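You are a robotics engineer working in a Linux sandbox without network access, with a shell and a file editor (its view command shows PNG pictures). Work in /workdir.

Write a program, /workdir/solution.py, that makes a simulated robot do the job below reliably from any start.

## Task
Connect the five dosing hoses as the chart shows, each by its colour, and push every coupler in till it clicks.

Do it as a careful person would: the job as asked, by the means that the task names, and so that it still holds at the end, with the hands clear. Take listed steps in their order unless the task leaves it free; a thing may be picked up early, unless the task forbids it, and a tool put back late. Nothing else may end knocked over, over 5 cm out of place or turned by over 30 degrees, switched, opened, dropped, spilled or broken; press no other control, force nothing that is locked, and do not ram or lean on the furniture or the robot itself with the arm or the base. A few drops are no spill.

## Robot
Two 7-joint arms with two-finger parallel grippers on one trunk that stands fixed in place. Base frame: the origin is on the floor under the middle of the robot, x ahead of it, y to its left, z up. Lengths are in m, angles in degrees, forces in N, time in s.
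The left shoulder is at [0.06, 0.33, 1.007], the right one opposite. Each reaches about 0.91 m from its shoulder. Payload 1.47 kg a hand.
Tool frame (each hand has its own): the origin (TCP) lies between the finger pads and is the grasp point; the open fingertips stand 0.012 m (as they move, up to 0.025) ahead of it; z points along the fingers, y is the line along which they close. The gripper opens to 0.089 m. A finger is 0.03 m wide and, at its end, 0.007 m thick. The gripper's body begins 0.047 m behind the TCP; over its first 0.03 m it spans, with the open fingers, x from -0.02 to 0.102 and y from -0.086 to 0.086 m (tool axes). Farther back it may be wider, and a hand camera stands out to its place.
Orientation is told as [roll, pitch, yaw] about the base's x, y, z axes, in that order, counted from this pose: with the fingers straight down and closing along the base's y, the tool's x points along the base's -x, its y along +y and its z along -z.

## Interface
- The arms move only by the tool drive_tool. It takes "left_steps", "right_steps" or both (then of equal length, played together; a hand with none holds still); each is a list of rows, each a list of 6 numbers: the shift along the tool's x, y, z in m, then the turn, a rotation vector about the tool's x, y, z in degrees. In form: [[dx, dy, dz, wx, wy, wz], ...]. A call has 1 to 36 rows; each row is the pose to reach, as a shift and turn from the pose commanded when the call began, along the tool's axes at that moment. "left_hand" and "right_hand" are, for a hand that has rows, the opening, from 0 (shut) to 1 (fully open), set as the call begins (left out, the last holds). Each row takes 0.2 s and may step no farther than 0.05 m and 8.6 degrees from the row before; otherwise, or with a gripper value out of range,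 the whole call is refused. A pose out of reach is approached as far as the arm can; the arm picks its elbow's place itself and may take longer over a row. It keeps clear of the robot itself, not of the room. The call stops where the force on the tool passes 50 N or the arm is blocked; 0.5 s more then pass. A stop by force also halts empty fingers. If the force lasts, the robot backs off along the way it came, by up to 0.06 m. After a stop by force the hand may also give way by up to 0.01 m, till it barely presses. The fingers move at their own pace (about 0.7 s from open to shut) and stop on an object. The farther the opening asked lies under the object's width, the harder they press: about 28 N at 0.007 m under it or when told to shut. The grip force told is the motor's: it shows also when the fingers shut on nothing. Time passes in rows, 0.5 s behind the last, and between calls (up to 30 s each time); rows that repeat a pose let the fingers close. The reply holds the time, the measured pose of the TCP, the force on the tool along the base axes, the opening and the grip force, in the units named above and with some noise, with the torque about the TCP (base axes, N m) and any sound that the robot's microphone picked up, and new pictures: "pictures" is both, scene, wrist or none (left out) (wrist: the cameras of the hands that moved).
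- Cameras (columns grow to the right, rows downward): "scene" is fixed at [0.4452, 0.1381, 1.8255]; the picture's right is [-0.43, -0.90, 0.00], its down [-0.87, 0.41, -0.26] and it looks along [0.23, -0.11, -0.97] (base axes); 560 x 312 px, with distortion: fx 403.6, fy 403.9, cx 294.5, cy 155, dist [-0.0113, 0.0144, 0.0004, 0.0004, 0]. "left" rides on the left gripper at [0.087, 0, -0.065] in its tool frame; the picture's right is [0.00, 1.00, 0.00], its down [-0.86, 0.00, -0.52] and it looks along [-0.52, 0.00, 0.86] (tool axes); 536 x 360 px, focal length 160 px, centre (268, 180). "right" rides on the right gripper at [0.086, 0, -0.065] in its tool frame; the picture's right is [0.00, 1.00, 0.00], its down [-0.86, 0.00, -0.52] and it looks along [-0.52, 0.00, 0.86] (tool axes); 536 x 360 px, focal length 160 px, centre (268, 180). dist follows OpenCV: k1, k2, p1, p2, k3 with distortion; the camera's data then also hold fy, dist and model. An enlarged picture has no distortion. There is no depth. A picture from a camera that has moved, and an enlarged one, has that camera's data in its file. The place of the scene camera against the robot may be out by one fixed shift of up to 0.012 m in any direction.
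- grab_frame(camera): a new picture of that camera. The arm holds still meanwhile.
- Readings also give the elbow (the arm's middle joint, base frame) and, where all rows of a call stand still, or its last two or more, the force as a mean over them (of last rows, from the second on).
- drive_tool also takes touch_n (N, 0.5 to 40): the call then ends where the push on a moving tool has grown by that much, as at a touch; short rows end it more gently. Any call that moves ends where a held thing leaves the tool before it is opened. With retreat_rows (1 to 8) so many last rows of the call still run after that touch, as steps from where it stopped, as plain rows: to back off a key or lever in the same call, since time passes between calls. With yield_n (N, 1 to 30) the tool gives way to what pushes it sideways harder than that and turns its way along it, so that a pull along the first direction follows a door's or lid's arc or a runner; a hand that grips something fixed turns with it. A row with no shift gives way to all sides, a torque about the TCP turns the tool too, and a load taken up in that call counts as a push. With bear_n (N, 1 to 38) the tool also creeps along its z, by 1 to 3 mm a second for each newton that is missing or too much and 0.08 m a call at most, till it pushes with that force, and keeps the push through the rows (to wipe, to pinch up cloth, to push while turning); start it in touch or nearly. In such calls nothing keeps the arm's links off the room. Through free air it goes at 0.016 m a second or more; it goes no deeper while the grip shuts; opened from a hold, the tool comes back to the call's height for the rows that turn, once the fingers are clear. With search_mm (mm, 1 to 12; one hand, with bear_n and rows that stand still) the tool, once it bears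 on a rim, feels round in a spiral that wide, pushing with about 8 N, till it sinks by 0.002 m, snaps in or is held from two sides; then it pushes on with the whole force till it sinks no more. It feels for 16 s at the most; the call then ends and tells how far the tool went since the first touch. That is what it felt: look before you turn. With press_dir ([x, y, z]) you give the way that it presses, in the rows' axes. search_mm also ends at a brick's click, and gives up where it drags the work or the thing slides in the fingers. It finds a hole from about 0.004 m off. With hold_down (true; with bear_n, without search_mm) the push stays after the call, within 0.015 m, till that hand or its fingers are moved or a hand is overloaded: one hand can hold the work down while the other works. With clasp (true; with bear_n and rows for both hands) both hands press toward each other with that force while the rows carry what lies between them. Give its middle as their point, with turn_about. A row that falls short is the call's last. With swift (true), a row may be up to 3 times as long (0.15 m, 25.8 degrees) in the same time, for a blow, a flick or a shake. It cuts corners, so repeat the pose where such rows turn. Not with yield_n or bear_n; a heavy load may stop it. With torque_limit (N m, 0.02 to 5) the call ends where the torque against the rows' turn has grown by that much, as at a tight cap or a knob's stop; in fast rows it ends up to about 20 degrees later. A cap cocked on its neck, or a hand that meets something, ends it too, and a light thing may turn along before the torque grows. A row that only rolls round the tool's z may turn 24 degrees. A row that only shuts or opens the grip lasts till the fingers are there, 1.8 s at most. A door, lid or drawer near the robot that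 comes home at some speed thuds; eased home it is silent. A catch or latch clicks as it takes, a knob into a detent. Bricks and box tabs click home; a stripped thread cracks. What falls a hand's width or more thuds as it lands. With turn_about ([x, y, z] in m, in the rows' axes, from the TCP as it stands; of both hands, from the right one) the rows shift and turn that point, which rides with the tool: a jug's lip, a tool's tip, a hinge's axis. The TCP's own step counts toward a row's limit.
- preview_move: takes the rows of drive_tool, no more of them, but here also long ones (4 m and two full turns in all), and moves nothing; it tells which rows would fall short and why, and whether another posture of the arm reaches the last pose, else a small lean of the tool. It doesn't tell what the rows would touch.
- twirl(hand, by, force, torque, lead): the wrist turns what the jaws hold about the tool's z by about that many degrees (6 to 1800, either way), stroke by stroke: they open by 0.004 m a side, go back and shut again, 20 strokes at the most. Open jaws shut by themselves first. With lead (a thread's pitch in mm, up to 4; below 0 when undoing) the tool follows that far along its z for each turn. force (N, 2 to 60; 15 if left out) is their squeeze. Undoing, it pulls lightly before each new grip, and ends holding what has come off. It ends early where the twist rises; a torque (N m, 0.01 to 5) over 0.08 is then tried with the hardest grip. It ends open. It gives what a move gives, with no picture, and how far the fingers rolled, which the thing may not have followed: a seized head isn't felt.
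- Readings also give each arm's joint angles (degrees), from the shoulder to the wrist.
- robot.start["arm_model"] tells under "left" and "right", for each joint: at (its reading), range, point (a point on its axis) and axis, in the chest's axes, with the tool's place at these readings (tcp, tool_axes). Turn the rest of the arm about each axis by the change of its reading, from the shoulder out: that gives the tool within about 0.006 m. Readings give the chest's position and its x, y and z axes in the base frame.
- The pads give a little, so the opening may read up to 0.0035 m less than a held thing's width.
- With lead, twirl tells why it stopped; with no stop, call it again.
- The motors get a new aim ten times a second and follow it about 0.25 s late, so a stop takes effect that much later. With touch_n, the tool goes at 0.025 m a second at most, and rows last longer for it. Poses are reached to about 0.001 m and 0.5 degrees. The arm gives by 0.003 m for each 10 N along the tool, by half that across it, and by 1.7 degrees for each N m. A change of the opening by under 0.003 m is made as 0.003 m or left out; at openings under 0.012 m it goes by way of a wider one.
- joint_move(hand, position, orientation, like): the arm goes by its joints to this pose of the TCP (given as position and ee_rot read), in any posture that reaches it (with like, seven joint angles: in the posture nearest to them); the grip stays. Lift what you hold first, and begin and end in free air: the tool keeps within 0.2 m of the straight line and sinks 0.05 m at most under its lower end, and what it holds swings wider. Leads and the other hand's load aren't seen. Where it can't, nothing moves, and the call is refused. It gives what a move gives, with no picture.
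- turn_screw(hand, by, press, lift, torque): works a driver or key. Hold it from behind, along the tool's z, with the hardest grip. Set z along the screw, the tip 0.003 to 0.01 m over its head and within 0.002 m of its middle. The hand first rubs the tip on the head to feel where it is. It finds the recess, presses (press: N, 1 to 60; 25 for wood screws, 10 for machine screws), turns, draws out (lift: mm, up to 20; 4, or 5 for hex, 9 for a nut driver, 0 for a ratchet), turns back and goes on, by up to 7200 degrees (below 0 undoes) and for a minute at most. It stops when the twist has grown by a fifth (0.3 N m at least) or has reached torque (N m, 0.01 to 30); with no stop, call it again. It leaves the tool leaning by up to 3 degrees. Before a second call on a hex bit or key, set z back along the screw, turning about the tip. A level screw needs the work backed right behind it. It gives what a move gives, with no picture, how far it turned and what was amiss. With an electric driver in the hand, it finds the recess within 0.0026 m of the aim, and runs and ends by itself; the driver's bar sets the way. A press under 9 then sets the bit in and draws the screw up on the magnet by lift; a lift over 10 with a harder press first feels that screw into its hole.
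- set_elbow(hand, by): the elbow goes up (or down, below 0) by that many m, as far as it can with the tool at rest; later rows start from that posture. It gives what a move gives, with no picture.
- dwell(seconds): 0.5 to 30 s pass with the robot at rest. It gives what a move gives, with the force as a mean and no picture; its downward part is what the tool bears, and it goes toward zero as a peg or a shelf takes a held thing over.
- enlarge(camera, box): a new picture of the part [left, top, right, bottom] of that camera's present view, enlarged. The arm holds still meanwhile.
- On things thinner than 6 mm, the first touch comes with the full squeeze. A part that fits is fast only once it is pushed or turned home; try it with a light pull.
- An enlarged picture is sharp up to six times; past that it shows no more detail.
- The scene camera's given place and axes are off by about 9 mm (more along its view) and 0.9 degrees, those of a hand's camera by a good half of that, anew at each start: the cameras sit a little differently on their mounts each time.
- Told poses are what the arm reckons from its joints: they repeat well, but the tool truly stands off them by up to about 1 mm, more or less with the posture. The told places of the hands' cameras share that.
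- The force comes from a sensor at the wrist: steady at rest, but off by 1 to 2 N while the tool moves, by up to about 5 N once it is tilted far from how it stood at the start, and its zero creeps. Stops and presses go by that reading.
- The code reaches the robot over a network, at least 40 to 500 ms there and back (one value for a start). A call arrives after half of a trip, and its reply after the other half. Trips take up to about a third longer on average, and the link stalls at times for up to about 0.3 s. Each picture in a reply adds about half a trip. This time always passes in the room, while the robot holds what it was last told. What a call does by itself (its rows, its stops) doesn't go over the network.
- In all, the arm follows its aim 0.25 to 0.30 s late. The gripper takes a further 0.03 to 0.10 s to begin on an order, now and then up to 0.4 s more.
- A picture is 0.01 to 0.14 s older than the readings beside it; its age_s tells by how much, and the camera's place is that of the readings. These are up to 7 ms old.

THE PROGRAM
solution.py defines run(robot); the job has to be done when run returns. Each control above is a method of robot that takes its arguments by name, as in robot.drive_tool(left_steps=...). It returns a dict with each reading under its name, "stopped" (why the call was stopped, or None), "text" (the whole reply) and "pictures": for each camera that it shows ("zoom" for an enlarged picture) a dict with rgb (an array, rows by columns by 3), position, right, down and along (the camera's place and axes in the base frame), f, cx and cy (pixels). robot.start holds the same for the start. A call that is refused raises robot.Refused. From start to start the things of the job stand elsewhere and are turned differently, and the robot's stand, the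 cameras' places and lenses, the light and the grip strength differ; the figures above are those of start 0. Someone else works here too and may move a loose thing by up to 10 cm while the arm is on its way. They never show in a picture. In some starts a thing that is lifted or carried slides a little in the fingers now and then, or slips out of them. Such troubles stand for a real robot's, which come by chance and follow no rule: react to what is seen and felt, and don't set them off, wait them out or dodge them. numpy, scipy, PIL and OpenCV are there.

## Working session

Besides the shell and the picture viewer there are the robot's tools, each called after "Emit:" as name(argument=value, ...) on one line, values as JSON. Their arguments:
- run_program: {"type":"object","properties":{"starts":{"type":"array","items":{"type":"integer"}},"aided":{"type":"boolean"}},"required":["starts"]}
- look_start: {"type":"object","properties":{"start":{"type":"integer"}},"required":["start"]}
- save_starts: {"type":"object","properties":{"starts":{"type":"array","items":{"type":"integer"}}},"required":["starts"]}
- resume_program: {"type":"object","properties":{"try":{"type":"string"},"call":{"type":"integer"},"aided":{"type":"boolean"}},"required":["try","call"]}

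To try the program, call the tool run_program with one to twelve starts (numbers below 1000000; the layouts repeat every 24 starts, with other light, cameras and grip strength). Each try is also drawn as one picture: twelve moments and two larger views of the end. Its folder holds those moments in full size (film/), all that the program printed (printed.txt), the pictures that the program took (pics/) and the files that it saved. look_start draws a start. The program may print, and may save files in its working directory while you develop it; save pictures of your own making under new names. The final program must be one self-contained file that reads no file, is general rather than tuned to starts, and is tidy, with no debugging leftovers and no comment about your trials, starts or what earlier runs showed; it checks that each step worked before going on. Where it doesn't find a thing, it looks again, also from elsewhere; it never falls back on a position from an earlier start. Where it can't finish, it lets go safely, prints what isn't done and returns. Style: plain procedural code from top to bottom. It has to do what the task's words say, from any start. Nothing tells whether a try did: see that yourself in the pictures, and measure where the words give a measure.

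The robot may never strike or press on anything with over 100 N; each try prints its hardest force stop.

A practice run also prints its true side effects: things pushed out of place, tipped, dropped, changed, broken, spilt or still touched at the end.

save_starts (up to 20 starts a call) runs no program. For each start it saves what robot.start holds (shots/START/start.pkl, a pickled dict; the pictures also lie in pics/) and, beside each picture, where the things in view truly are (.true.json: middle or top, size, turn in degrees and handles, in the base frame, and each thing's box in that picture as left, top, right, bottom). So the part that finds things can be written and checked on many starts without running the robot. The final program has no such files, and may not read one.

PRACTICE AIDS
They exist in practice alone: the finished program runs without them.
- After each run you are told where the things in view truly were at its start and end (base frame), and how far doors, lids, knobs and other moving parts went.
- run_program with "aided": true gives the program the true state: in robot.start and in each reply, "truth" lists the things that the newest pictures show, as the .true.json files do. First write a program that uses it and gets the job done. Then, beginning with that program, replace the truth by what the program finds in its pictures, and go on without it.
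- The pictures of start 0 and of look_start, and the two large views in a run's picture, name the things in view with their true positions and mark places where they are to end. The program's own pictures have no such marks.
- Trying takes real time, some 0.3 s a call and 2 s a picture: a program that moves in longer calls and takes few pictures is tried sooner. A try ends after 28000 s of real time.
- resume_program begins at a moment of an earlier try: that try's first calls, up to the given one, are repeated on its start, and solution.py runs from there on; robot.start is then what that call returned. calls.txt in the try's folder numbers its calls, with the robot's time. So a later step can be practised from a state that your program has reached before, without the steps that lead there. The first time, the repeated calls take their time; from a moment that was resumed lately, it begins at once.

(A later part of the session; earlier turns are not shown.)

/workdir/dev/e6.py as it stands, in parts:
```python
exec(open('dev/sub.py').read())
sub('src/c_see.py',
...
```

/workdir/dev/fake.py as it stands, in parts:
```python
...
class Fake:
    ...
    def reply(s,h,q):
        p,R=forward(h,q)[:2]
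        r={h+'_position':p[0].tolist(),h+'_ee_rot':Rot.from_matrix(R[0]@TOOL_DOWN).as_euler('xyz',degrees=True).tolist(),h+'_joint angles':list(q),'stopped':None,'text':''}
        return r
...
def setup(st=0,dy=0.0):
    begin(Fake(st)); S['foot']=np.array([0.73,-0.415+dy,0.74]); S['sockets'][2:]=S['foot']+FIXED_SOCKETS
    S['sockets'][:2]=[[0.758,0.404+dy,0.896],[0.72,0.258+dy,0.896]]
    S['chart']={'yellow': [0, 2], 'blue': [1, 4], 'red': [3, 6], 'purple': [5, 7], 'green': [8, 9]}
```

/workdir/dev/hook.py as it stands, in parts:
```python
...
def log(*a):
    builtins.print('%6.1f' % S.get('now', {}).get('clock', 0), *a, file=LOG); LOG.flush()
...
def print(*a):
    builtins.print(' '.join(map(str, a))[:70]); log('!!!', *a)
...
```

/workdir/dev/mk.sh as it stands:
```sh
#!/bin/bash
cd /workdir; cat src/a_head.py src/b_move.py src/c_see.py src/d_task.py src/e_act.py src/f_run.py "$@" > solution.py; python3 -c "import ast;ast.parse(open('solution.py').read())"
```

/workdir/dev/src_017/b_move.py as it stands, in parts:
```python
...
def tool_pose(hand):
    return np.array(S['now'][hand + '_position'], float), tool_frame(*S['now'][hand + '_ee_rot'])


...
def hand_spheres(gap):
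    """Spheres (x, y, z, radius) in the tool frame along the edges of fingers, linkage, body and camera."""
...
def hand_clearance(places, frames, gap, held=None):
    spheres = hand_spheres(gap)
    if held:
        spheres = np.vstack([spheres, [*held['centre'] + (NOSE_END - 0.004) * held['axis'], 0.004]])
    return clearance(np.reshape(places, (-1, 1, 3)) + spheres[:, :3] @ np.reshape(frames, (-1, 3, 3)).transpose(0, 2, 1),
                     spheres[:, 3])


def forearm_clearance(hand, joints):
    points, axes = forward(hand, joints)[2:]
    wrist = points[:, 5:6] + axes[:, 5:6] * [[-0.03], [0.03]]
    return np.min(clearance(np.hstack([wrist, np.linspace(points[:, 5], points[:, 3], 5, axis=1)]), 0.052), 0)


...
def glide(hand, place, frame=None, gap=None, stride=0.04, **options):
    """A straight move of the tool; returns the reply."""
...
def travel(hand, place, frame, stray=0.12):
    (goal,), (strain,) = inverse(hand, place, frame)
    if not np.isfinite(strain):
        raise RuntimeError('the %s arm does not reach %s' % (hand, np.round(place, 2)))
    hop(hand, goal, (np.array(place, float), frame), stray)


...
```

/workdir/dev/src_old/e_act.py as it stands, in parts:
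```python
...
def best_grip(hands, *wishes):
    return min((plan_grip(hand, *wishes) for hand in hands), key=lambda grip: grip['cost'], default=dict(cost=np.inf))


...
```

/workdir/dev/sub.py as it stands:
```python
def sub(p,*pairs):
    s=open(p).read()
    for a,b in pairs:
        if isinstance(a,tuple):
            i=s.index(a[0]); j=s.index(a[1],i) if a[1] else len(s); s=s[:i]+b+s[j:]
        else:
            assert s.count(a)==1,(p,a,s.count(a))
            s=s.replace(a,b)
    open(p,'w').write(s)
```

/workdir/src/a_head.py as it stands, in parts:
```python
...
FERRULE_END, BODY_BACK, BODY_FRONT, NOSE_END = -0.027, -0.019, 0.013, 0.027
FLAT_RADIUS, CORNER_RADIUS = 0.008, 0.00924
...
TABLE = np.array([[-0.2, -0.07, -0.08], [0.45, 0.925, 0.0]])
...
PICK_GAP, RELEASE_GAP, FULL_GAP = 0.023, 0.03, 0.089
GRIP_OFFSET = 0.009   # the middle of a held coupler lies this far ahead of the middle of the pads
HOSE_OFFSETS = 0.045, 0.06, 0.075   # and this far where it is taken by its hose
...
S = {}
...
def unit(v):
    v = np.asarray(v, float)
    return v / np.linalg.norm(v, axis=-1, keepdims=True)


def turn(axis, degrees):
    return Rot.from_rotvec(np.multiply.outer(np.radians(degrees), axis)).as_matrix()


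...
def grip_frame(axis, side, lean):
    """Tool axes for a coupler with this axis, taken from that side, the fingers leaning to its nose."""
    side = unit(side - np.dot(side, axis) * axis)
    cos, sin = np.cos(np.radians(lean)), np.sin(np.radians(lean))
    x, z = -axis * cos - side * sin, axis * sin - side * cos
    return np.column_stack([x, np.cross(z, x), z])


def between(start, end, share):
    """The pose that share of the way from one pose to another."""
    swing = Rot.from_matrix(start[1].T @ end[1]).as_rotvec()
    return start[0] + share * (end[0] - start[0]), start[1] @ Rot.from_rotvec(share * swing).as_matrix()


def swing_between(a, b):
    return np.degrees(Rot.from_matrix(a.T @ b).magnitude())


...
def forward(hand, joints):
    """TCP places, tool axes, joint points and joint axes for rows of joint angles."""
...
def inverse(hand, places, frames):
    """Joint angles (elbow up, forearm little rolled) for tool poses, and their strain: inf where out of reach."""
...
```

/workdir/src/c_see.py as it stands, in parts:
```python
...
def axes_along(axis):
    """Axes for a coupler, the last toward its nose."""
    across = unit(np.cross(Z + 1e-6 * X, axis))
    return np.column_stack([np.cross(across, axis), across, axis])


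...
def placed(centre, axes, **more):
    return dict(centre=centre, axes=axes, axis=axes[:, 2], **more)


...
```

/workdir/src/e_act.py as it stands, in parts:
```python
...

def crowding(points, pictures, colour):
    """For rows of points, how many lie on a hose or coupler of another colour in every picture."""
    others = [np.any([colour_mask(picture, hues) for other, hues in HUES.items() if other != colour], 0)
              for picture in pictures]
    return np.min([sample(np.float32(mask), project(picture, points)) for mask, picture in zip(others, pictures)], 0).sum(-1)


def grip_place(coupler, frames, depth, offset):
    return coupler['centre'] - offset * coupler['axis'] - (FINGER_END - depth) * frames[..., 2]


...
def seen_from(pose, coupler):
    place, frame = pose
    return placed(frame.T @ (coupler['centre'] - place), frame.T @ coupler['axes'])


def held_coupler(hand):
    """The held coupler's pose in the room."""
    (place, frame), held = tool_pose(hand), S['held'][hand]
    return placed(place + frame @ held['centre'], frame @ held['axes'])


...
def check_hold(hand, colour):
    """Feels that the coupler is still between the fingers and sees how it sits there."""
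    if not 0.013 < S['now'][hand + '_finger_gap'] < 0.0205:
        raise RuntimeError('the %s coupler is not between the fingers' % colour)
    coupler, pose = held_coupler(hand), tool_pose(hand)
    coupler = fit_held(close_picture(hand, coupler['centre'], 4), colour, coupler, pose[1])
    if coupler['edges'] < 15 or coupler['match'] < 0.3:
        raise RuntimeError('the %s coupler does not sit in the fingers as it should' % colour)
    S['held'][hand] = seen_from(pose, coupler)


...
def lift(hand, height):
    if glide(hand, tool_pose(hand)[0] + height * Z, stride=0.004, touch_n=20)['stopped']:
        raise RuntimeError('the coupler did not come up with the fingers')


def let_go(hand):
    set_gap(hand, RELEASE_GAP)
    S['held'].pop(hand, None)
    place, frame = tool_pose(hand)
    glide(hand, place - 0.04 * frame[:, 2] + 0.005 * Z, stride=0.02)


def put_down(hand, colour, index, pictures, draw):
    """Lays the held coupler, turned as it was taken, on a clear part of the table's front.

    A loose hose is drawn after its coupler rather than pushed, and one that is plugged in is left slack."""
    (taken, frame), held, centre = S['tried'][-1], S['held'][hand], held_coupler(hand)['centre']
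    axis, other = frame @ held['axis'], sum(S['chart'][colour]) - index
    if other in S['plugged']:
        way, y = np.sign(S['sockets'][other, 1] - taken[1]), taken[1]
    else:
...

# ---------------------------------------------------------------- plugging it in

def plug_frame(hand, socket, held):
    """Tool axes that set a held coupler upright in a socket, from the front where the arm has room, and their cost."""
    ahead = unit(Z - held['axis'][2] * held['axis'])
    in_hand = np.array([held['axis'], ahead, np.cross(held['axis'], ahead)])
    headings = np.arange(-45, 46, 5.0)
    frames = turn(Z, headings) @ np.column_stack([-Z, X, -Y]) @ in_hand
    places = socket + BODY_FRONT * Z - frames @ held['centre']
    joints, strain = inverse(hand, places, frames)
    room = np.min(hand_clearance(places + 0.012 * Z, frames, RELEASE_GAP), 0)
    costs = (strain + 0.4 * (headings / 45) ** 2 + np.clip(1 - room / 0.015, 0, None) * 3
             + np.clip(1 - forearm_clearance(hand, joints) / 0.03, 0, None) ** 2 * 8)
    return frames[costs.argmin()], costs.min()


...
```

View /workdir/runs/019_start17/film.png

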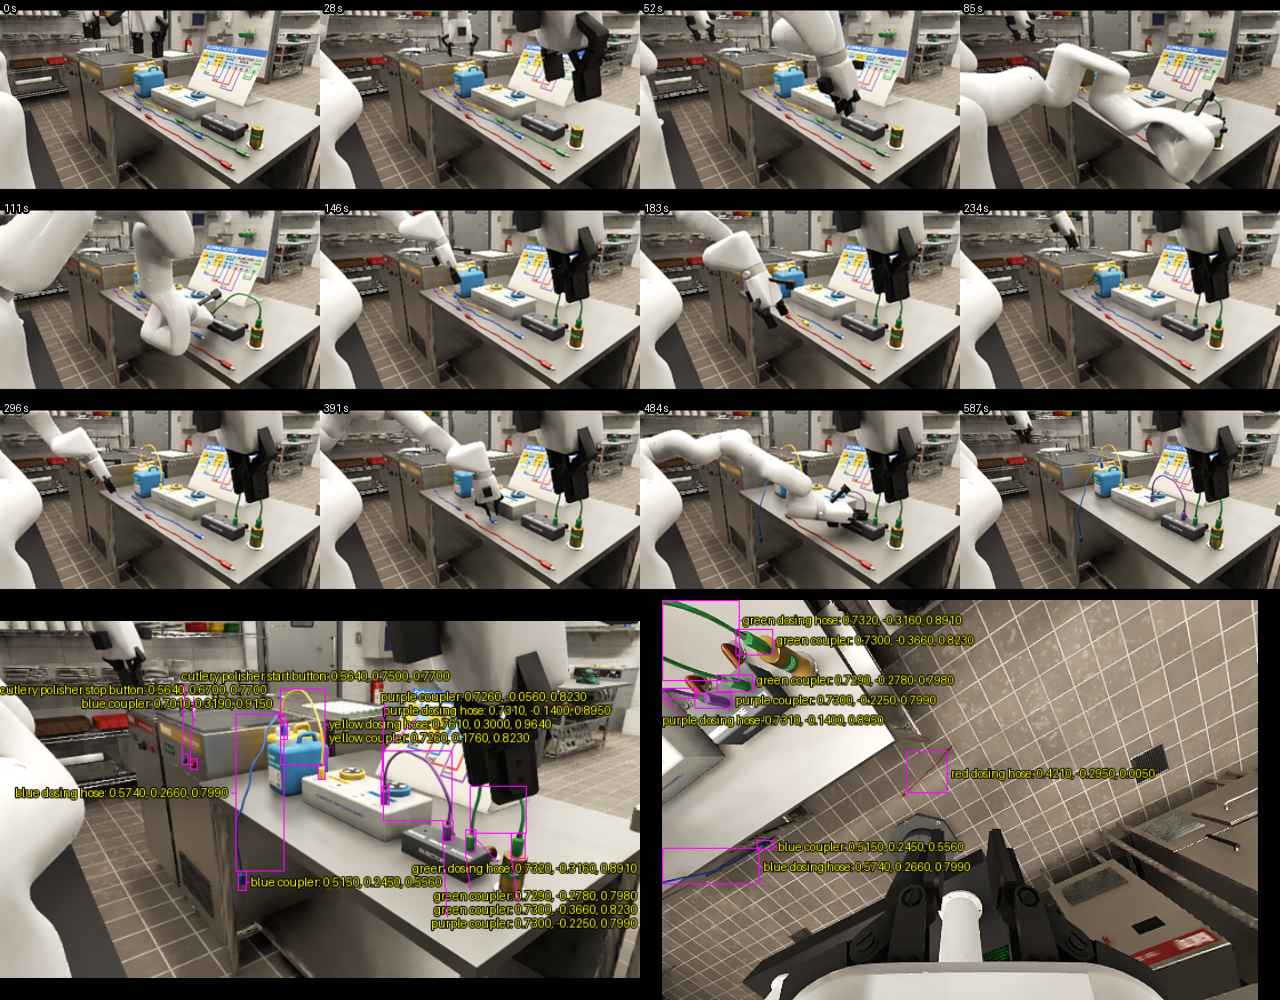

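```bash
cd /workdir && cat > dev/t47.py <<'E'
exec(open('dev/lib.py').read()); exec(open('dev/fake.py').read())
import re
rows=[]
for d in sorted(sum([glob.glob(a+'*') for a in sys.argv[1:]],[])):
    T=open(d+'/log.txt').read(); m=re.search(r'survey \[([^\]]*)\]',T)
    if not m: continue
    setup(int(d.split('start')[1])%24); S['foot']=np.array(m.group(1).split(),float)
    col=''
    for l in T.split('\n'):
        if '=== END' in l: col=l.split()[3]
        m=re.search(r"#(\d+) (drive|joint) (\w) (\{.*?\})? ?\[([^\]]*)\] \[([^\]]*)\].*gap (\S+)",l)
        if not m: continue
        h={'l':'left','r':'right'}[m.group(3)]; q=np.array(m.group(6).split(),float); p=np.array(eval(m.group(5)))
        R=forward(h,q)[1][0]
        sp=hand_spheres(round(float(m.group(7)),2)); sp=sp[sp[:,2]<-0.015]
        P=p+sp[:,:3]@R.T; on=P[:,0]>S['foot'][0]-0.21
        if not on.any(): continue
        hh=(P[:,2]-sp[:,3]-S['foot'][2])[on]; k=hh.argmin()
        rows.append((hh[k],d[5:],m.group(1),col,m.group(2),m.group(4),p,P[on][k][0],R[:,2].round(2)))
rows.sort(key=lambda r:r[0]); seen=set()
for r in rows:
    key=(r[1],r[3])
    if r[0]<0.022 and key not in seen: seen.add(key); print('%.3f'%r[0],*r[1:7],'x %.3f'%r[7],r[8])
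E
python3 dev/t47.py runs/017 runs/016
```

```text
-0.003 016_start11 448 purple drive {'right_hand': 0.34} [ 0.589  -0.067   0.7776] x 0.541 [ 0.81  0.41 -0.42]
-0.002 016_start12 274 purple drive {'right_hand': 0.34} [0.6381 0.031  0.7769] x 0.588 [ 0.82  0.38 -0.44]
-0.001 017_start16 429 purple drive {'right_hand': 0.34} [ 0.5806 -0.068   0.7774] x 0.532 [ 0.81  0.39 -0.44]
-0.000 016_start21 285 purple drive {'right_hand': 0.34} [ 0.6347 -0.1607  0.7779] x 0.571 [ 0.92  0.01 -0.39]
-0.000 016_start5 319 purple drive {'right_hand': 0.0} [ 0.6594 -0.1182  0.777 ] x 0.612 [ 0.82  0.39 -0.42]
0.000 017_start15 575 yellow drive {'right_hand': 0.0} [0.6547 0.0703 0.7801] x 0.574 [ 0.89  0.38 -0.26]
0.000 017_start8 149 yellow drive {'left_hand': 0.34} [0.5777 0.334  0.7753] x 0.523 [ 0.84  0.29 -0.47]
0.001 017_start20 211 yellow drive {'touch_n': 3} [0.6565 0.0667 0.7744] x 0.599 [ 0.86 -0.24 -0.46]
0.001 017_start22 172 yellow drive {'touch_n': 3} [0.6577 0.1138 0.7748] x 0.606 [ 0.77 -0.42 -0.49]
0.001 017_start23 236 yellow drive {'touch_n': 3} [0.6537 0.0639 0.7726] x 0.599 [ 0.77 -0.38 -0.51]
0.001 017_start22 331 purple drive {'touch_n': 3} [ 0.6593 -0.0682  0.7782] x 0.613 [ 0.82  0.4  -0.41]
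0.001 017_start13 390 purple drive {'right_hand': 0.0} [ 0.6585 -0.0699  0.7749] x 0.610 [ 0.83  0.35 -0.42]
0.002 016_start11 325 yellow drive {'touch_n': 3} [0.6552 0.1073 0.7751] x 0.587 [ 0.88 -0.   -0.48]
0.002 016_start8 642 purple drive {'touch_n': 3} [ 0.6605 -0.1681  0.778 ] x 0.613 [ 0.82  0.38 -0.43]
0.002 017_start19 151 yellow drive {'touch_n': 3} [0.6564 0.1096 0.7748] x 0.589 [ 0.88  0.01 -0.47]
0.002 017_start20 320 purple drive {'right_hand': 0.0} [ 0.6587 -0.1129  0.7771] x 0.604 [ 0.86  0.27 -0.44]
0.002 017_start1 316 purple drive {'touch_n': 3} [ 0.6599 -0.0675  0.7784] x 0.612 [ 0.83  0.37 -0.42]
0.003 016_start21 164 yellow drive {'touch_n': 3} [0.6563 0.0172 0.7731] x 0.598 [ 0.8  -0.3  -0.52]
0.003 017_start3 379 purple drive {'touch_n': 3} [0.6577 0.0411 0.7764] x 0.596 [ 0.88  0.13 -0.45]
0.003 016_start0 143 yellow drive {'left_hand': 0.0} [0.6564 0.1185 0.7771] x 0.597 [ 0.88 -0.17 -0.44]
0.003 016_start0 316 purple drive {'touch_n': 3} [ 0.6583 -0.0632  0.7773] x 0.602 [ 0.87  0.23 -0.44]
0.003 017_start3 252 yellow drive {'left_hand': 0.34} [0.5939 0.1985 0.7781] x 0.523 [ 0.88  0.09 -0.47]
0.003 017_start15 437 purple drive {'touch_n': 3} [ 0.6582 -0.1664  0.7772] x 0.603 [ 0.86  0.25 -0.44]
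0.003 017_start23 346 purple drive {'right_hand': 0.0} [ 0.6577 -0.1142  0.7785] x 0.603 [ 0.87  0.26 -0.42]
0.004 016_start12 143 yellow drive {'left_hand': 0.0} [0.6549 0.1928 0.775 ] x 0.587 [ 0.87 -0.02 -0.5 ]
0.004 017_start8 376 purple drive {'right_hand': 0.0} [ 0.6421 -0.1741  0.7757] x 0.588 [ 0.86  0.25 -0.45]
0.004 017_start19 331 purple drive {'touch_n': 3} [ 0.6586 -0.0685  0.7777] x 0.604 [ 0.86  0.25 -0.44]
0.004 017_start13 157 yellow drive {'touch_n': 3} [0.6529 0.1049 0.7734] x 0.580 [ 0.8   0.45 -0.39]
0.005 016_start8 446 yellow drive {'touch_n': 3} [ 0.6567 -0.0116  0.7761] x 0.587 [ 0.86  0.03 -0.51]
0.005 016_start5 144 yellow drive {'left_hand': 0.0} [0.6578 0.049  0.7765] x 0.596 [ 0.82 -0.25 -0.52]
0.009 017_start1 164 yellow drive {'touch_n': 3} [0.657  0.1001 0.7764] x 0.592 [ 0.83 -0.13 -0.54]
0.011 017_start3 83 green drive {'touch_n': 3} [ 0.6601 -0.1737  0.7819] x 0.560 [ 0.9   0.21 -0.39]
0.011 017_start22 82 green drive {'touch_n': 3} [ 0.6617 -0.2575  0.7808] x 0.558 [ 0.9   0.16 -0.4 ]
0.011 017_start13 88 green drive {'touch_n': 3} [ 0.6602 -0.2532  0.7769] x 0.556 [ 0.9   0.13 -0.42]
0.013 017_start20 65 green drive {'right_hand': 0.0} [ 0.6607 -0.3115  0.7825] x 0.558 [ 0.9   0.17 -0.4 ]
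0.013 017_start16 241 yellow drive {'touch_n': 3} [0.6299 0.1125 0.7746] x 0.568 [ 0.73 -0.25 -0.63]
0.014 017_start16 82 green drive {'touch_n': 3} [ 0.6615 -0.2572  0.7808] x 0.607 [ 0.89  0.14 -0.44]
0.015 017_start17 66 green drive {'touch_n': 3} [ 0.6609 -0.2053  0.782 ] x 0.557 [ 0.89  0.19 -0.42]
0.015 016_start11 398 red drive {'touch_n': 25} [ 0.7156 -0.2222  0.8075] x 0.624 [ 0.99 -0.   -0.11]
0.016 017_start19 84 green drive {'touch_n': 3} [ 0.6619 -0.2577  0.7819] x 0.557 [ 0.89  0.14 -0.44]
0.016 017_start1 65 green drive {'touch_n': 3} [ 0.6613 -0.2549  0.7826] x 0.610 [ 0.88  0.18 -0.44]
0.020 017_start23 67 green drive {'touch_n': 3} [ 0.6604 -0.3155  0.7843] x 0.557 [ 0.88  0.16 -0.45]
0.021 016_start11 106 green drive {'touch_n': 3} [ 0.6374 -0.262   0.7808] x 0.582 [ 0.84  0.14 -0.53]
0.022 016_start8 696 red drive {'right_hand': 0.0} [ 0.6556 -0.3453  0.7747] x 0.580 [ 0.68 -0.08 -0.73]
```

```bash
cd /workdir && cat > dev/e7.py <<'E'
exec(open('dev/sub.py').read())
sub('src/b_move.py',
("def forearm_clearance(", '''def headroom(places, frames):
    """How high the open hand stands over the table behind its fingers, where it could sweep loose hoses along."""
    spheres = hand_spheres(RELEASE_GAP)
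    spheres = spheres[spheres[:, 2] < -0.015]
    return (places[:, 2:] + frames[:, 2] @ spheres[:, :3].T - spheres[:, 3]).min(1) - S['foot'][2]


def forearm_clearance('''))
sub('src/e_act.py',
(("def put_down(", "# ---------------------------------------------------------------- plugging it in"),
'''def lay_pose(hand, colour, pictures, y, way):
    """A clear spot of the table's front near that y, or rather beyond it, and the tool's pose to leave the coupler there."""
    frame, held = S['tried'][-1][1], S['held'][hand]
    axis, (low, high) = frame @ held['axis'], S['foot'][1] + TABLE[:, 1]
    rest = S['foot'][2] + FLAT_RADIUS + (NOSE_END - FLAT_RADIUS) * abs(axis[2])
    spots = np.array([[S['foot'][0] - back, along, rest] for back in np.arange(0.075, 0.165, 0.01)
                      for along in np.clip(y + way * np.arange(-0.04, 0.121, 0.02), low + 0.04, high - 0.04)])
    from_above = np.tile(grip_frame(axis, Z - 0.01 * X, 10), (len(spots), 1, 1))
    next_places = grip_place(dict(centre=spots, axis=axis), from_above, 0.005, GRIP_OFFSET)
    next_room = hand_clearance(next_places, from_above, PICK_GAP)[1]
    around = np.array(np.meshgrid(*[np.arange(-0.024, 0.025, 0.004)] * 2, [S['foot'][2] + 0.004 - rest])).reshape(3, -1).T
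    spot_costs = np.abs(spots[:, 1] - y) / 0.05 + np.sqrt(crowding(spots[:, None] + around, pictures, colour) / 3)
    options = []
    for roll in range(-60, 61, 20):
        frames = np.tile(turn(axis, roll) @ frame, (len(spots), 1, 1))
        places = spots - frames @ held['centre']
        raised = np.clip(0.028 - headroom(places, frames), 0, None)
        places[:, 2] += raised
        joints, strain = inverse(hand, places, frames)
        room = np.min([hand_clearance(places, frames, RELEASE_GAP)[1], forearm_clearance(hand, joints), next_room], 0)
        costs = (spot_costs + strain + np.clip(1 - room / 0.012, 0, None) * 3 + 60 * raised
                 + 2 * np.abs(frames[:, 2, 1]) + abs(roll) / 100)
        options.append((costs.min(), spots[costs.argmin()], places[costs.argmin()], frames[0]))
    return min(options, key=lambda option: option[0])[1:]


def put_down(hand, colour, index, pictures, draw):
    """Lays the held coupler down. A loose hose is drawn after it rather than pushed, a plugged one is left slack."""
    taken, centre, other = S['tried'][-1][0], held_coupler(hand)['centre'], sum(S['chart'][colour]) - index
    if other in S['plugged']:
        spot, place, frame = lay_pose(hand, colour, pictures, taken[1], np.sign(S['sockets'][other, 1] - taken[1]))
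    else:
        way = np.sign(taken[1] - S['guess'][other][1])
        spot, place, frame = lay_pose(hand, colour, pictures, centre[1] + draw * way, way)
    glide(hand, tool_pose(hand)[0] + 0.7 * draw * Z - max(0, centre[0] - S['foot'][0] + 0.08) * X, stride=0.02)
    travel(hand, place + 0.03 * Z, frame, stray=0.04)
    glide(hand, place - 0.006 * Z, stride=0.003, touch_n=3)
    let_go(hand)
    S['guess'][index] = spot


'''))
E
python3 dev/e7.py && dev/mk.sh && cat > dev/t48.py <<'E'
exec(open('dev/lib.py').read()); exec(open('dev/fake.py').read())
def case(name,hand,colour,index,centre,axis,plugged,off=(GRIP_OFFSET,),draw=0.02):
    setup(0); S['plugged']=dict(plugged); S['robot'].verbose=False
    for i in range(10): S['guess'][i]=S['sockets'][i]*[1,1,0]+[-0.1,0,0.75]
    c=placed(S['foot']+centre,axes_along(unit(axis)))
    globals()['crowding']=lambda pts,p,c: np.zeros(len(pts))
    any_lean={hand:{lean: abs(lean) / 30 for lean in range(-30, 41, 10)}}
    g=best_grip(c,[],colour,any_lean,off)
    if not np.isfinite(g['cost']): print(name,'no grip'); return
    p=grip_place(c,g['frame'],g['depth'],g['offset'])
    S['now'].update(S['robot'].reply(hand,inverse(hand,p,g['frame'])[0][0])); S['now'][hand+'_finger_gap']=0.018
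    S['tried'].append((c['centre'],g['frame'])); S['held'][hand]=seen_from(tool_pose(hand),c)
    lift(hand,0.03); print(name,'grip',g['offset'],round(g['cost'],2),g['frame'][:,2].round(2)); S['robot'].verbose=True
    t=time.time(); put_down(hand,colour,index,[],draw); print('   ->',S['guess'][index]-S['foot'],tool_pose(hand)[1][:,2].round(2),'%.1fs'%(time.time()-t))
case('purple at pump','right','purple',5,[-0.055,0.362,0.022],[-0.12,0.66,-0.74],{7:'purple',4:'blue',2:'yellow'})
case('purple on pump','right','purple',5,[-0.024,0.397,0.083],[-0.11,0.9,-0.41],{7:'purple',4:'blue',2:'yellow'},HOSE_OFFSETS)
case('yellow at pump hose','left','yellow',2,[-0.049,0.526,0.023],[-0.08,-0.63,-0.77],{0:'yellow'},HOSE_OFFSETS)
case('yellow at can','left','yellow',0,[-0.09,0.846,0.008],[-0.05,1,0],{})
case('green unplug','right','green',9,[0,0,0.0833],[0,0.001,-1],{},draw=0.15)
case('purple unplug','right','purple',7,[0,0.14,0.0583],[0,0.001,-1],{8:'green',9:'green'},draw=0.15)
E
python3 dev/t48.py
```

```text
purple at pump grip 0.009 2.7 [ 0.92  0.   -0.38]
   dr right [ 0.631 -0.059  0.821] [ 41  50   1 114  48 -57  29] [0.3624]
   jm right [ 0.62  -0.056  0.832] [ 35  31  -1 126  28 -25  54] room 0.029
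   jm right [ 0.621 -0.053  0.819] [ 31  29  -4 117   8   7  79] room 0.035
   jm right [ 0.616 -0.049  0.817] [ 35  34  -6  99 -12  39 104] room 0.039
   jm right [ 0.607 -0.048  0.829] [ 40  37  -7  90 -22  55 117] room 0.041
   jm right [ 0.611 -0.046  0.816] [ 45  48  -8  76 -32  71 130] room 0.031
   dr right [ 0.611 -0.046  0.78 ] [ 45  52  -9  76 -32  68 131] [0.181]
   dr right [ 0.611 -0.046  0.78 ] [ 45  52  -9  76 -32  68 131] [0.181]
   dr right [ 0.602 -0.023  0.816] [ 47  50  -8  73 -31  74 130] [0.1689]
   -> [-0.115   0.362   0.0221] [ 0.24 -0.57 -0.78] 0.5s
purple on pump grip 0.06 0.52 [ 0.99  0.07 -0.12]
   dr right [ 0.641 -0.073  0.894] [ 36  49   2 117  35 -72  56] [0.1924]
   jm right [ 0.628 -0.07   0.859] [ 28  25  -4 127  -3 -15  99] room 0.032
   jm right [ 0.615 -0.067  0.824] [ 42  33 -10 102 -40  42 142] room 0.029
   dr right [ 0.615 -0.067  0.788] [ 43  37 -12 102 -41  38 145] [0.3017]
   dr right [ 0.615 -0.067  0.788] [ 43  37 -12 102 -41  38 145] [0.3017]
   dr right [ 0.598 -0.054  0.827] [ 44  31  -9 104 -41  43 144] [0.2822]
   -> [-0.115   0.397   0.0158] [ 0.43 -0.33 -0.84] 0.5s
yellow at pump hose grip 0.075 1.6 [ 0.91  0.27 -0.32]
   dr left [0.64  0.153 0.871] [ 34  46   5 114  62 -64  14] [0.612]
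   jm left [0.635 0.151 0.868] [ 26  24   2 131  37 -26  43] room 0.029
   jm left [0.629 0.149 0.866] [ 20  18  -2 123  12  11  71] room 0.046
   jm left [0.624 0.147 0.864] [ 26  27  -5 101 -13  49  99] room 0.047
   jm left [0.619 0.145 0.862] [ 40  48  -9  73 -38  87 128] room 0.029
   dr left [0.619 0.145 0.826] [ 41  51  -9  73 -37  84 130] [0.2385]
   dr left [0.619 0.145 0.826] [ 41  51  -9  73 -37  84 130] [0.2385]
   dr left [0.615 0.114 0.856] [ 43  52  -9  67 -36  90 128] [0.2226]
   -> [-0.115   0.526   0.0227] [ 0.1   0.77 -0.64] 0.5s
yellow at can grip 0.009 0.6 [-0. -0. -1.]
   dr left [0.64  0.422 0.81 ] [ -9  33   0  98   0  49 -96] [0.]
   jm left [0.635 0.422 0.796] [ -9  33   0 100   0  46 -96] room 0.020
   dr left [0.635 0.422 0.76 ] [ -9  37   0 101   0  42 -96] [0.]
   dr left [0.635 0.422 0.76 ] [ -9  37   0 101   0  42 -96] [0.]
   dr left [0.635 0.422 0.805] [ -9  33   0 100   0  48 -96] [0.]
   -> [-0.095  0.846  0.008] [-0. -0. -1.] 0.4s
green unplug grip 0.009 0.62 [ 0.98 -0.   -0.17]
   dr right [ 0.634 -0.415  0.97 ] [-16  25   0 141 -17 -66   4] [0.0451]
   jm right [ 0.639 -0.445  0.844] [-19  50  -1 128 -19 -79   1] room 0.054
   dr right [ 0.639 -0.445  0.808] [-18  57  -2 124 -19 -82   1] [0.2147]
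   dr right [ 0.639 -0.445  0.808] [-18  57  -2 124 -19 -82   1] [0.2147]
   dr right [ 0.6   -0.445  0.82 ] [-20  54  -2 133 -21 -87  -1] [0.5751]
   -> [-0.075 -0.03   0.027] [ 0.98 -0.   -0.17] 0.4s
purple unplug grip 0.009 0.66 [ 0.98 -0.   -0.17]
   dr right [ 0.634 -0.275  0.945] [ 11  29   0 141  11 -70  -2] [0.0183]
   jm right [ 0.639 -0.425  0.844] [-16  50  -1 130 -16 -80   1] room 0.048
   dr right [ 0.639 -0.425  0.808] [-15  57  -1 125 -16 -83   1] [0.2438]
   dr right [ 0.639 -0.425  0.808] [-15  57  -1 125 -16 -83   1] [0.2438]
   dr right [ 0.6   -0.425  0.82 ] [-16  54  -2 134 -17 -88  -1] [0.6533]
   -> [-0.075 -0.01   0.027] [ 0.98 -0.   -0.17] 0.4s
```

```bash
cd /workdir && cat > dev/e8.py <<'E'
exec(open('dev/sub.py').read())
sub('src/a_head.py',
("def between(", '''def holding_frame(held, axis, ahead):
    """Tool axes that give a held coupler this axis, with the fingers pointing about that way."""
    def triad(first, second):
        second = unit(second - np.dot(second, first) * first)
        return np.column_stack([first, second, np.cross(first, second)])
    return triad(axis, ahead) @ triad(held['axis'], Z).T


def between('''))
sub('src/e_act.py',
("def lay_pose(hand, colour, pictures, y, way):", "def lay_pose(hand, colour, pictures, axis, y, way):"),
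("""    frame, held = S['tried'][-1][1], S['held'][hand]
    axis, (low, high) = frame @ held['axis'], S['foot'][1] + TABLE[:, 1]
""", """    held, (low, high) = S['held'][hand], S['foot'][1] + TABLE[:, 1]
"""),
("""    for roll in range(-60, 61, 20):
        frames = np.tile(turn(axis, roll) @ frame, (len(spots), 1, 1))
        places = spots - frames @ held['centre']
""", """    for frame in turn(axis, np.arange(-90, 91, 15)) @ holding_frame(held, axis, 0.01 * X - Z):
        places, frames = spots - frame @ held['centre'], np.tile(frame, (len(spots), 1, 1))
"""),
("""+ 2 * np.abs(frames[:, 2, 1]) + abs(roll) / 100)
        options.append((costs.min(), spots[costs.argmin()], places[costs.argmin()], frames[0]))""",
"""+ 2 * abs(frame[2, 1]) + swing_between(tool_pose(hand)[1], frame) / 100)
        options.append((costs.min(), spots[costs.argmin()], places[costs.argmin()], frame))"""),
(("    taken, centre, other = S['tried'][-1][0]", "    glide(hand, tool_pose(hand)[0] + 0.7 * draw"),
"""    (taken, frame), centre, other = S['tried'][-1], held_coupler(hand)['centre'], sum(S['chart'][colour]) - index
    axis = frame @ S['held'][hand]['axis']
    if other in S['plugged']:
        way, y = np.sign(S['sockets'][other, 1] - taken[1]), taken[1]
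    else:
        way = np.sign(taken[1] - S['guess'][other][1])
        axis, y = unit(axis * [1, 1, 0] + 0.3 * way * Y), centre[1] + draw * way
    spot, place, frame = lay_pose(hand, colour, pictures, axis, y, way)
"""),
("""    ahead = unit(Z - held['axis'][2] * held['axis'])
    in_hand = np.array([held['axis'], ahead, np.cross(held['axis'], ahead)])
""", ""),
("turn(Z, headings) @ np.column_stack([-Z, X, -Y]) @ in_hand", "turn(Z, headings) @ holding_frame(held, -Z, X)"))
E
python3 dev/e8.py && dev/mk.sh && python3 dev/t48.py | grep -v "^   dr" && python3 dev/res.py 017_start19 135 "connect_hose('green') if 0 else None
strike_off(8)
c, pics = find_coupler('right', 'green', S['guess'][8])
print(c['centre'])" ; grep "=== END" runs/017_start19/log.txt runs/017_start20/log.txt | cut -c1-140
```

```text
purple at pump grip 0.009 2.7 [ 0.92  0.   -0.38]
   jm right [ 0.62  -0.056  0.832] [ 34  30  -1 125  29 -22  53] room 0.028
   jm right [ 0.622 -0.052  0.819] [ 30  29  -3 114  10  12  78] room 0.034
   jm right [ 0.618 -0.049  0.817] [ 34  36  -5  93  -9  47 102] room 0.038
   jm right [ 0.61  -0.047  0.829] [ 39  42  -7  81 -18  64 114] room 0.041
   jm right [ 0.613 -0.046  0.816] [ 43  55  -8  64 -27  81 126] room 0.031
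   -> [-0.115   0.362   0.0221] [ 0.12 -0.6  -0.79] 0.8s
purple on pump grip 0.06 0.52 [ 0.99  0.07 -0.12]
   jm right [ 0.636 -0.071  0.877] [ 31  30   0 129  21 -37  73] room 0.049
   jm right [ 0.631 -0.07   0.859] [ 27  23  -1 122   8  -1  90] room 0.047
   jm right [ 0.621 -0.066  0.825] [ 36  46  -5  74 -19  71 124] room 0.032
   -> [-0.115   0.397   0.0158] [ 0.06 -0.41 -0.91] 0.8s
yellow at pump hose grip 0.075 1.6 [ 0.91  0.27 -0.32]
   jm left [0.635 0.151 0.868] [ 26  24   2 131  37 -27  43] room 0.029
   jm left [0.629 0.149 0.866] [ 20  18  -2 123  12  11  71] room 0.046
   jm left [0.624 0.147 0.864] [ 26  26  -5 101 -13  48 100] room 0.048
   jm left [0.619 0.145 0.862] [ 41  47  -9  75 -38  85 128] room 0.029
   -> [-0.115   0.526   0.0227] [ 0.11  0.76 -0.64] 0.8s
yellow at can grip 0.009 0.6 [-0. -0. -1.]
   jm left [0.635 0.422 0.796] [ -9  33   0 101   0  45 -97] room 0.020
   -> [-0.095  0.846  0.008] [ 0.01  0.   -1.  ] 0.7s
green unplug grip 0.009 0.62 [ 0.98 -0.   -0.17]
   jm right [ 0.63  -0.424  0.882] [-11  14  -1 136 -15 -12 -42] room 0.083
   jm right [ 0.625 -0.433  0.794] [ -5  31  -3 105 -12  43 -88] room 0.026
   -> [-0.105 -0.03   0.008] [ 0.01 -0.17 -0.98] 0.7s
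purple unplug grip 0.009 0.66 [ 0.98 -0.   -0.17]
   jm right [ 0.63  -0.344  0.869] [  0  15  -2 138  -1 -14 -44] room 0.060
   jm right [ 0.625 -0.413  0.794] [ -3  31  -3 105 -12  43 -86] room 0.026
   -> [-0.105 -0.01   0.008] [ 0.01 -0.17 -0.98] 0.8s
runs/017_start19/log.txt:  43.7 === END green [] [[0.641, -0.154, 0.75], [0.676, -0.443, 0.751]]
runs/017_start19/log.txt:  79.7 === END green [] [[0.641, -0.154, 0.75], [0.575, -0.445, 0.749]]
runs/017_start19/log.txt: 124.1 === END green [9] [[0.667, -0.23, 0.761], [0.576, -0.446, 0.749]]
runs/017_start19/log.txt: 166.7 === END yellow [8, 9] [[0.638, 0.447, 0.75], [0.652, -0.015, 0.75]]
runs/017_start19/log.txt: 229.4 === END yellow [0, 8, 9] [[0.638, 0.449, 0.749], [0.676, 0.076, 0.761]]
runs/017_start19/log.txt: 274.3 === END blue [0, 2, 8, 9] [[0.602, 0.255, 0.75], [0.623, -0.268, 0.75]]
runs/017_start19/log.txt: 329.7 === END blue [0, 1, 2, 8, 9] [[0.602, 0.258, 0.749], [0.647, -0.12, 0.761]]
runs/017_start19/log.txt: 379.3 === END red [0, 1, 2, 4, 8, 9] [[0.585, -0.012, 0.749], [0.616, -0.432, 0.749]]
runs/017_start19/log.txt: 430.6 === END red [0, 1, 2, 3, 4, 8, 9] [[0.584, -0.008, 0.749], [0.66, -0.239, 0.761]]
runs/017_start19/log.txt: 488.3 === END purple [0, 1, 2, 3, 4, 6, 8, 9] [[0.556, 0.452, 0.748], [0.567, 0.111, 0.751]]
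runs/017_start19/log.txt: 539.2 === END purple [0, 1, 2, 3, 4, 6, 7, 8, 9] [[0.675, -0.046, 0.761], [0.567, 0.107, 0.749]]
runs/017_start20/log.txt:  41.6 === END green [] [[0.647, -0.159, 0.751], [0.675, -0.447, 0.752]]
runs/017_start20/log.txt:  90.4 === END green [9] [[0.679, -0.277, 0.76], [0.676, -0.451, 0.748]]
runs/017_start20/log.txt: 129.8 === END blue [8, 9] [[0.668, 0.259, 0.752], [0.671, -0.263, 0.749]]
runs/017_start20/log.txt: 168.5 === END blue [8, 9] [[0.605, 0.28, 0.748], [0.671, -0.263, 0.749]]
runs/017_start20/log.txt: 212.3 === END blue [1, 8, 9] [[0.603, 0.282, 0.748], [0.687, -0.152, 0.76]]
runs/017_start20/log.txt: 262.6 === END yellow [1, 4, 8, 9] [[0.645, 0.385, 0.753], [0.635, -0.076, 0.751]]
runs/017_start20/log.txt: 317.8 === END yellow [0, 1, 4, 8, 9] [[0.645, 0.387, 0.748], [0.668, 0.031, 0.76]]
runs/017_start20/log.txt: 357.9 === END red [0, 1, 2, 4, 8, 9] [[0.58, -0.05, 0.753], [0.589, -0.472, 0.751]]
runs/017_start20/log.txt: 398.1 === END red [0, 1, 2, 3, 4, 8, 9] [[0.58, -0.049, 0.748], [0.643, -0.285, 0.76]]
runs/017_start20/log.txt: 458.5 === END purple [0, 1, 2, 3, 4, 6, 8, 9] [[0.557, 0.408, 0.751], [0.563, 0.067, 0.752]]
runs/017_start20/log.txt: 499.7 === END purple [0, 1, 2, 3, 4, 6, 7, 8, 9] [[0.676, -0.094, 0.76], [0.562, 0.065, 0.749]]
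```

```bash
cd /workdir && ls && wc -l src/* && cat dev/mk.sh dev/hook.py
```

```text
dev
pics
runs
shots
solution.py
src
start0
v
  145 src/a_head.py
  162 src/b_move.py
  411 src/c_see.py
  170 src/d_task.py
  322 src/e_act.py
  144 src/f_run.py
 1354 total
#!/bin/bash
cd /workdir; cat src/a_head.py src/b_move.py src/c_see.py src/d_task.py src/e_act.py src/f_run.py "$@" > solution.py; python3 -c "import ast;ast.parse(open('solution.py').read())"


# ======== development hooks
import pickle, time, traceback, builtins
np.set_printoptions(precision=4, suppress=True, linewidth=220)
LOG = open('log.txt', 'w')
DATA = []
def log(*a):
    builtins.print('%6.1f' % S.get('now', {}).get('clock', 0), *a, file=LOG); LOG.flush()
def slim(p):
    return {k: v for k, v in p.items() if k != 'hsv'}
class Spy:
    def __init__(s, r): s.r = r; s.start = r.start; s.Refused = r.Refused; s.n = 0
    def __getattr__(s, name):
        def call(**kw):
            s.n += 1
            if S['now']['clock'] > LIMIT: raise KeyboardInterrupt
            try: r = getattr(s.r, name)(**kw)
            except s.r.Refused as e:
                log('#%d' % s.n, name, 'REFUSED', e); raise
            if r.get('truth'): S['truth'] = r['truth']
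            if name in ('grab_frame', 'enlarge'): log('#%d' % s.n, name, kw.get('box', '')); return r
            h = kw.get('hand') or ('left' if 'left_steps' in kw else 'right')
            opt = {k: (round(v, 2) if isinstance(v, float) else v) for k, v in kw.items() if k in ('touch_n', 'bear_n', 'search_mm', 'left_hand', 'right_hand')}
            ex = [l[:90] for l in r['text'].split('\n') if l.startswith('heard') or 'first touch' in l]
            dq = '' if 'like' not in kw else 'dq %d' % np.abs(np.array(kw['like']) - r[h + '_joint angles']).max()
            log('#%d' % s.n, name[:5], h[0], opt or '', r[h + '_position'], np.round(r[h + '_joint angles']).astype(int), dq, 'F', r[h + '_ft_force'], 'gap', r[h + '_finger_gap'], (r['stopped'] or '')[:100], ex or '')
            return r
        return call
def true_couplers(colour):
    T = S.get('truth') or []
    ends = [np.array(c) for t in T if t['name'] == colour + ' dosing hose' for c in t.get('corners', [])]
    out = []
    for t in T:
        if t['name'] == colour + ' coupler':
            c = np.array(t['centre']); e = [x for x in ends if abs(np.linalg.norm(x - c) - 0.023) < 0.002]
            out.append(dict(centre=c, tilt=t.get('tilt'), axis=unit(c - e[0]) if e else None))
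    return out
def keep(kind, **kw):
    DATA.append(dump(dict(kind=kind, clock=S['now']['clock'], truth=S.get('truth'), state={k: S.get(k) for k in ('foot', 'mount')} | dict(sockets=S['sockets'].copy(), plugged=dict(S['plugged'])), **kw)))
def dump(item):
    def pack(v):
            return {k: (cv2.imencode('.jpg', x, [1, 97])[1] if k == 'rgb' else pack(x)) for k, x in v.items() if k not in ('hsv', 'truth_')}
        if isinstance(v, (list, tuple)): return [pack(x) for x in v]
        return v
    return pack(item)
SHOTS = []
def draw(picture, fit, label):
    view = patch(picture, fit['centre'], 260, 0.0003)
    im = view['rgb'][:, :, ::-1].copy()
    pts, _ = visible_marks(view, fit['centre'], fit['axes'])
    for p in project(view, fit['centre'] + pts @ fit['axes'].T): cv2.circle(im, tuple(np.round(p * 8).astype(int).tolist()), 4, (255, 0, 255), -1, shift=3)
    cv2.putText(im, '%s e%.0f m%.2f' % (label, fit.get('edges', 0), fit['match']), (3, 14), 0, 0.5, (0, 255, 255))
    return im
def vs_truth(colour, c):
    T = true_couplers(colour)
    if not T: return ''
    t = min(T, key=lambda t: np.linalg.norm(t['centre'] - c['centre']))
    return 'err %s tilt %.0f/%s' % (np.round((c['centre'] - t['centre']) * 1000, 1), angle_between(c['axis'], -Z), t['tilt'])
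def wrap(name, after=None, before=None):
    f = globals()[name]
    def g(*a, **k):
        if before: before(*a, **k)
        r = f(*a, **k)
        if after: after(r, *a, **k)
        return r
    globals()[name] = g
def _measured(r, pictures, colour, centre):
    log('  measure', colour, r['centre'], r['axis'].round(2), 'edges %.0f match %.2f' % (r['edges'], r['match']), vs_truth(colour, r))
    for p in pictures: SHOTS.append(draw(p, r, '#%d m' % S['robot'].n))
def _refit(r, pictures, colour, coupler, trust, shifts, turns):
    if turns[0] != 1: return
    log('  refit moved', np.round((r['centre'] - coupler['centre']) * 1000, 1), 'turned %.1f' % angle_between(r['axis'], coupler['axis']), 'edges %.0f match %.2f' % (r['edges'], r['match']), vs_truth(colour, r))
    SHOTS.append(draw(pictures[0], r, '#%d r' % S['robot'].n))
def _held(r, picture, colour, coupler, frame):
    hand = picture['hand']; h = seen_from(tool_pose(hand), r)
    keep('held', picture=picture, colour=colour, prior=coupler, fit=r, pose=tool_pose(hand))
    log('  held', h['centre'], 'lean %.1f' % (90 - angle_between(Z, h['axis'])), 'moved', np.round(frame.T @ (r['centre'] - coupler['centre']) * 1000, 1), 'short %.4f' % fingers_short(h), 'edges %.0f match %.2f' % (r['edges'], r['match']), vs_truth(colour, r))
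    SHOTS.append(draw(picture, r, '#%d h' % S['robot'].n))
wrap('measure_coupler', _measured)
wrap('fit_edges', _refit)
wrap('fit_held', _held)
wrap('coupler_spots', lambda r, p, c, w: log('  spots', c, len(r), np.round(r[:4], 3).tolist()) if w is could_be_loose else None)
wrap('seen_seated', lambda r, p, i: log('  seated', i, r) if p else None)
wrap('look_at', lambda r, hand, point, views: keep('look', wide=r[0], close=r[1], guess=point, colour=S.get('colour')) if KEEP else None)
wrap('plugging_leans', lambda r, hand, c, s: log('  leans', hand, {k: round(float(v), 2) for k, v in r.items()}) if r else None)
wrap('plan_grip', lambda r, hand, c, p, col, leans, off: log('  grip', hand, off, 'cost %.2f' % r['cost'], *(['depth %.3f' % r['depth'], 'lean %.0f' % (90 - angle_between(r['frame'][:, 2], c['axis'])), 'z', r['frame'][:, 2].round(2)] if 'depth' in r else [])))
wrap('sight_socket', lambda r, hand, i: log('  socket', i, r, None if r is None else np.round(1000 * (r - S['sockets'][i]), 1)))
wrap('connect_end', before=lambda c: S.update(colour=c) or log('=== END', c, sorted(S['plugged']), [S['guess'][i].round(3).tolist() for i in S['chart'][c]]))
wrap('set_nose', lambda r, hand, s: log('  nose', np.round(1000 * (held_coupler(hand)['centre'] + NOSE_END * held_coupler(hand)['axis'] - s), 1), 'tilt %.1f' % angle_between(held_coupler(hand)['axis'], -Z)) or S.update(sock=s))
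wrap('push', lambda r, hand, f, s: log('  push', f, r, np.round(1000 * (held_coupler(hand)['centre'] + NOSE_END * held_coupler(hand)['axis'] - S.get('sock', 0)), 1), S['now'][hand + '_moment']))
wrap('find_hole', lambda r, hand, s, w: log('  hole', np.round(1000 * (held_coupler(hand)['centre'] + NOSE_END * held_coupler(hand)['axis'] - s), 1)))
wrap('holds', lambda r, hand, f: log('  holds', f, r))
def print(*a):
    builtins.print(' '.join(map(str, a))[:70]); log('!!!', *a)
wrap('put_down', lambda r, *a: log('  put down at', S['guess'][a[2]]), lambda *a: log('  putting down', traceback.format_exc().split('\n')[-2]))
wrap('survey_hoses', lambda r, p: log('survey', S['foot'], S['sockets'][:2].ravel(), S['mount'], S['length'], S['chart']))
KEEP = True
LIMIT = 1500
_run = run
def run(robot):
    try: _run(Spy(robot))
    except KeyboardInterrupt: builtins.print('TIME LIMIT')
    except Exception:
        log(traceback.format_exc()); builtins.print(traceback.format_exc()[-200:])
    for k in range(0, len(SHOTS), 30):
        ims = SHOTS[k:k + 30]; ims += [np.zeros_like(ims[0])] * (-len(ims) % 6)
        cv2.imwrite('fits%d.png' % (k // 30), np.vstack([np.hstack(ims[i:i + 6]) for i in range(0, len(ims), 6)]))
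    pickle.dump(DATA, open('data.pkl', 'wb'))
```

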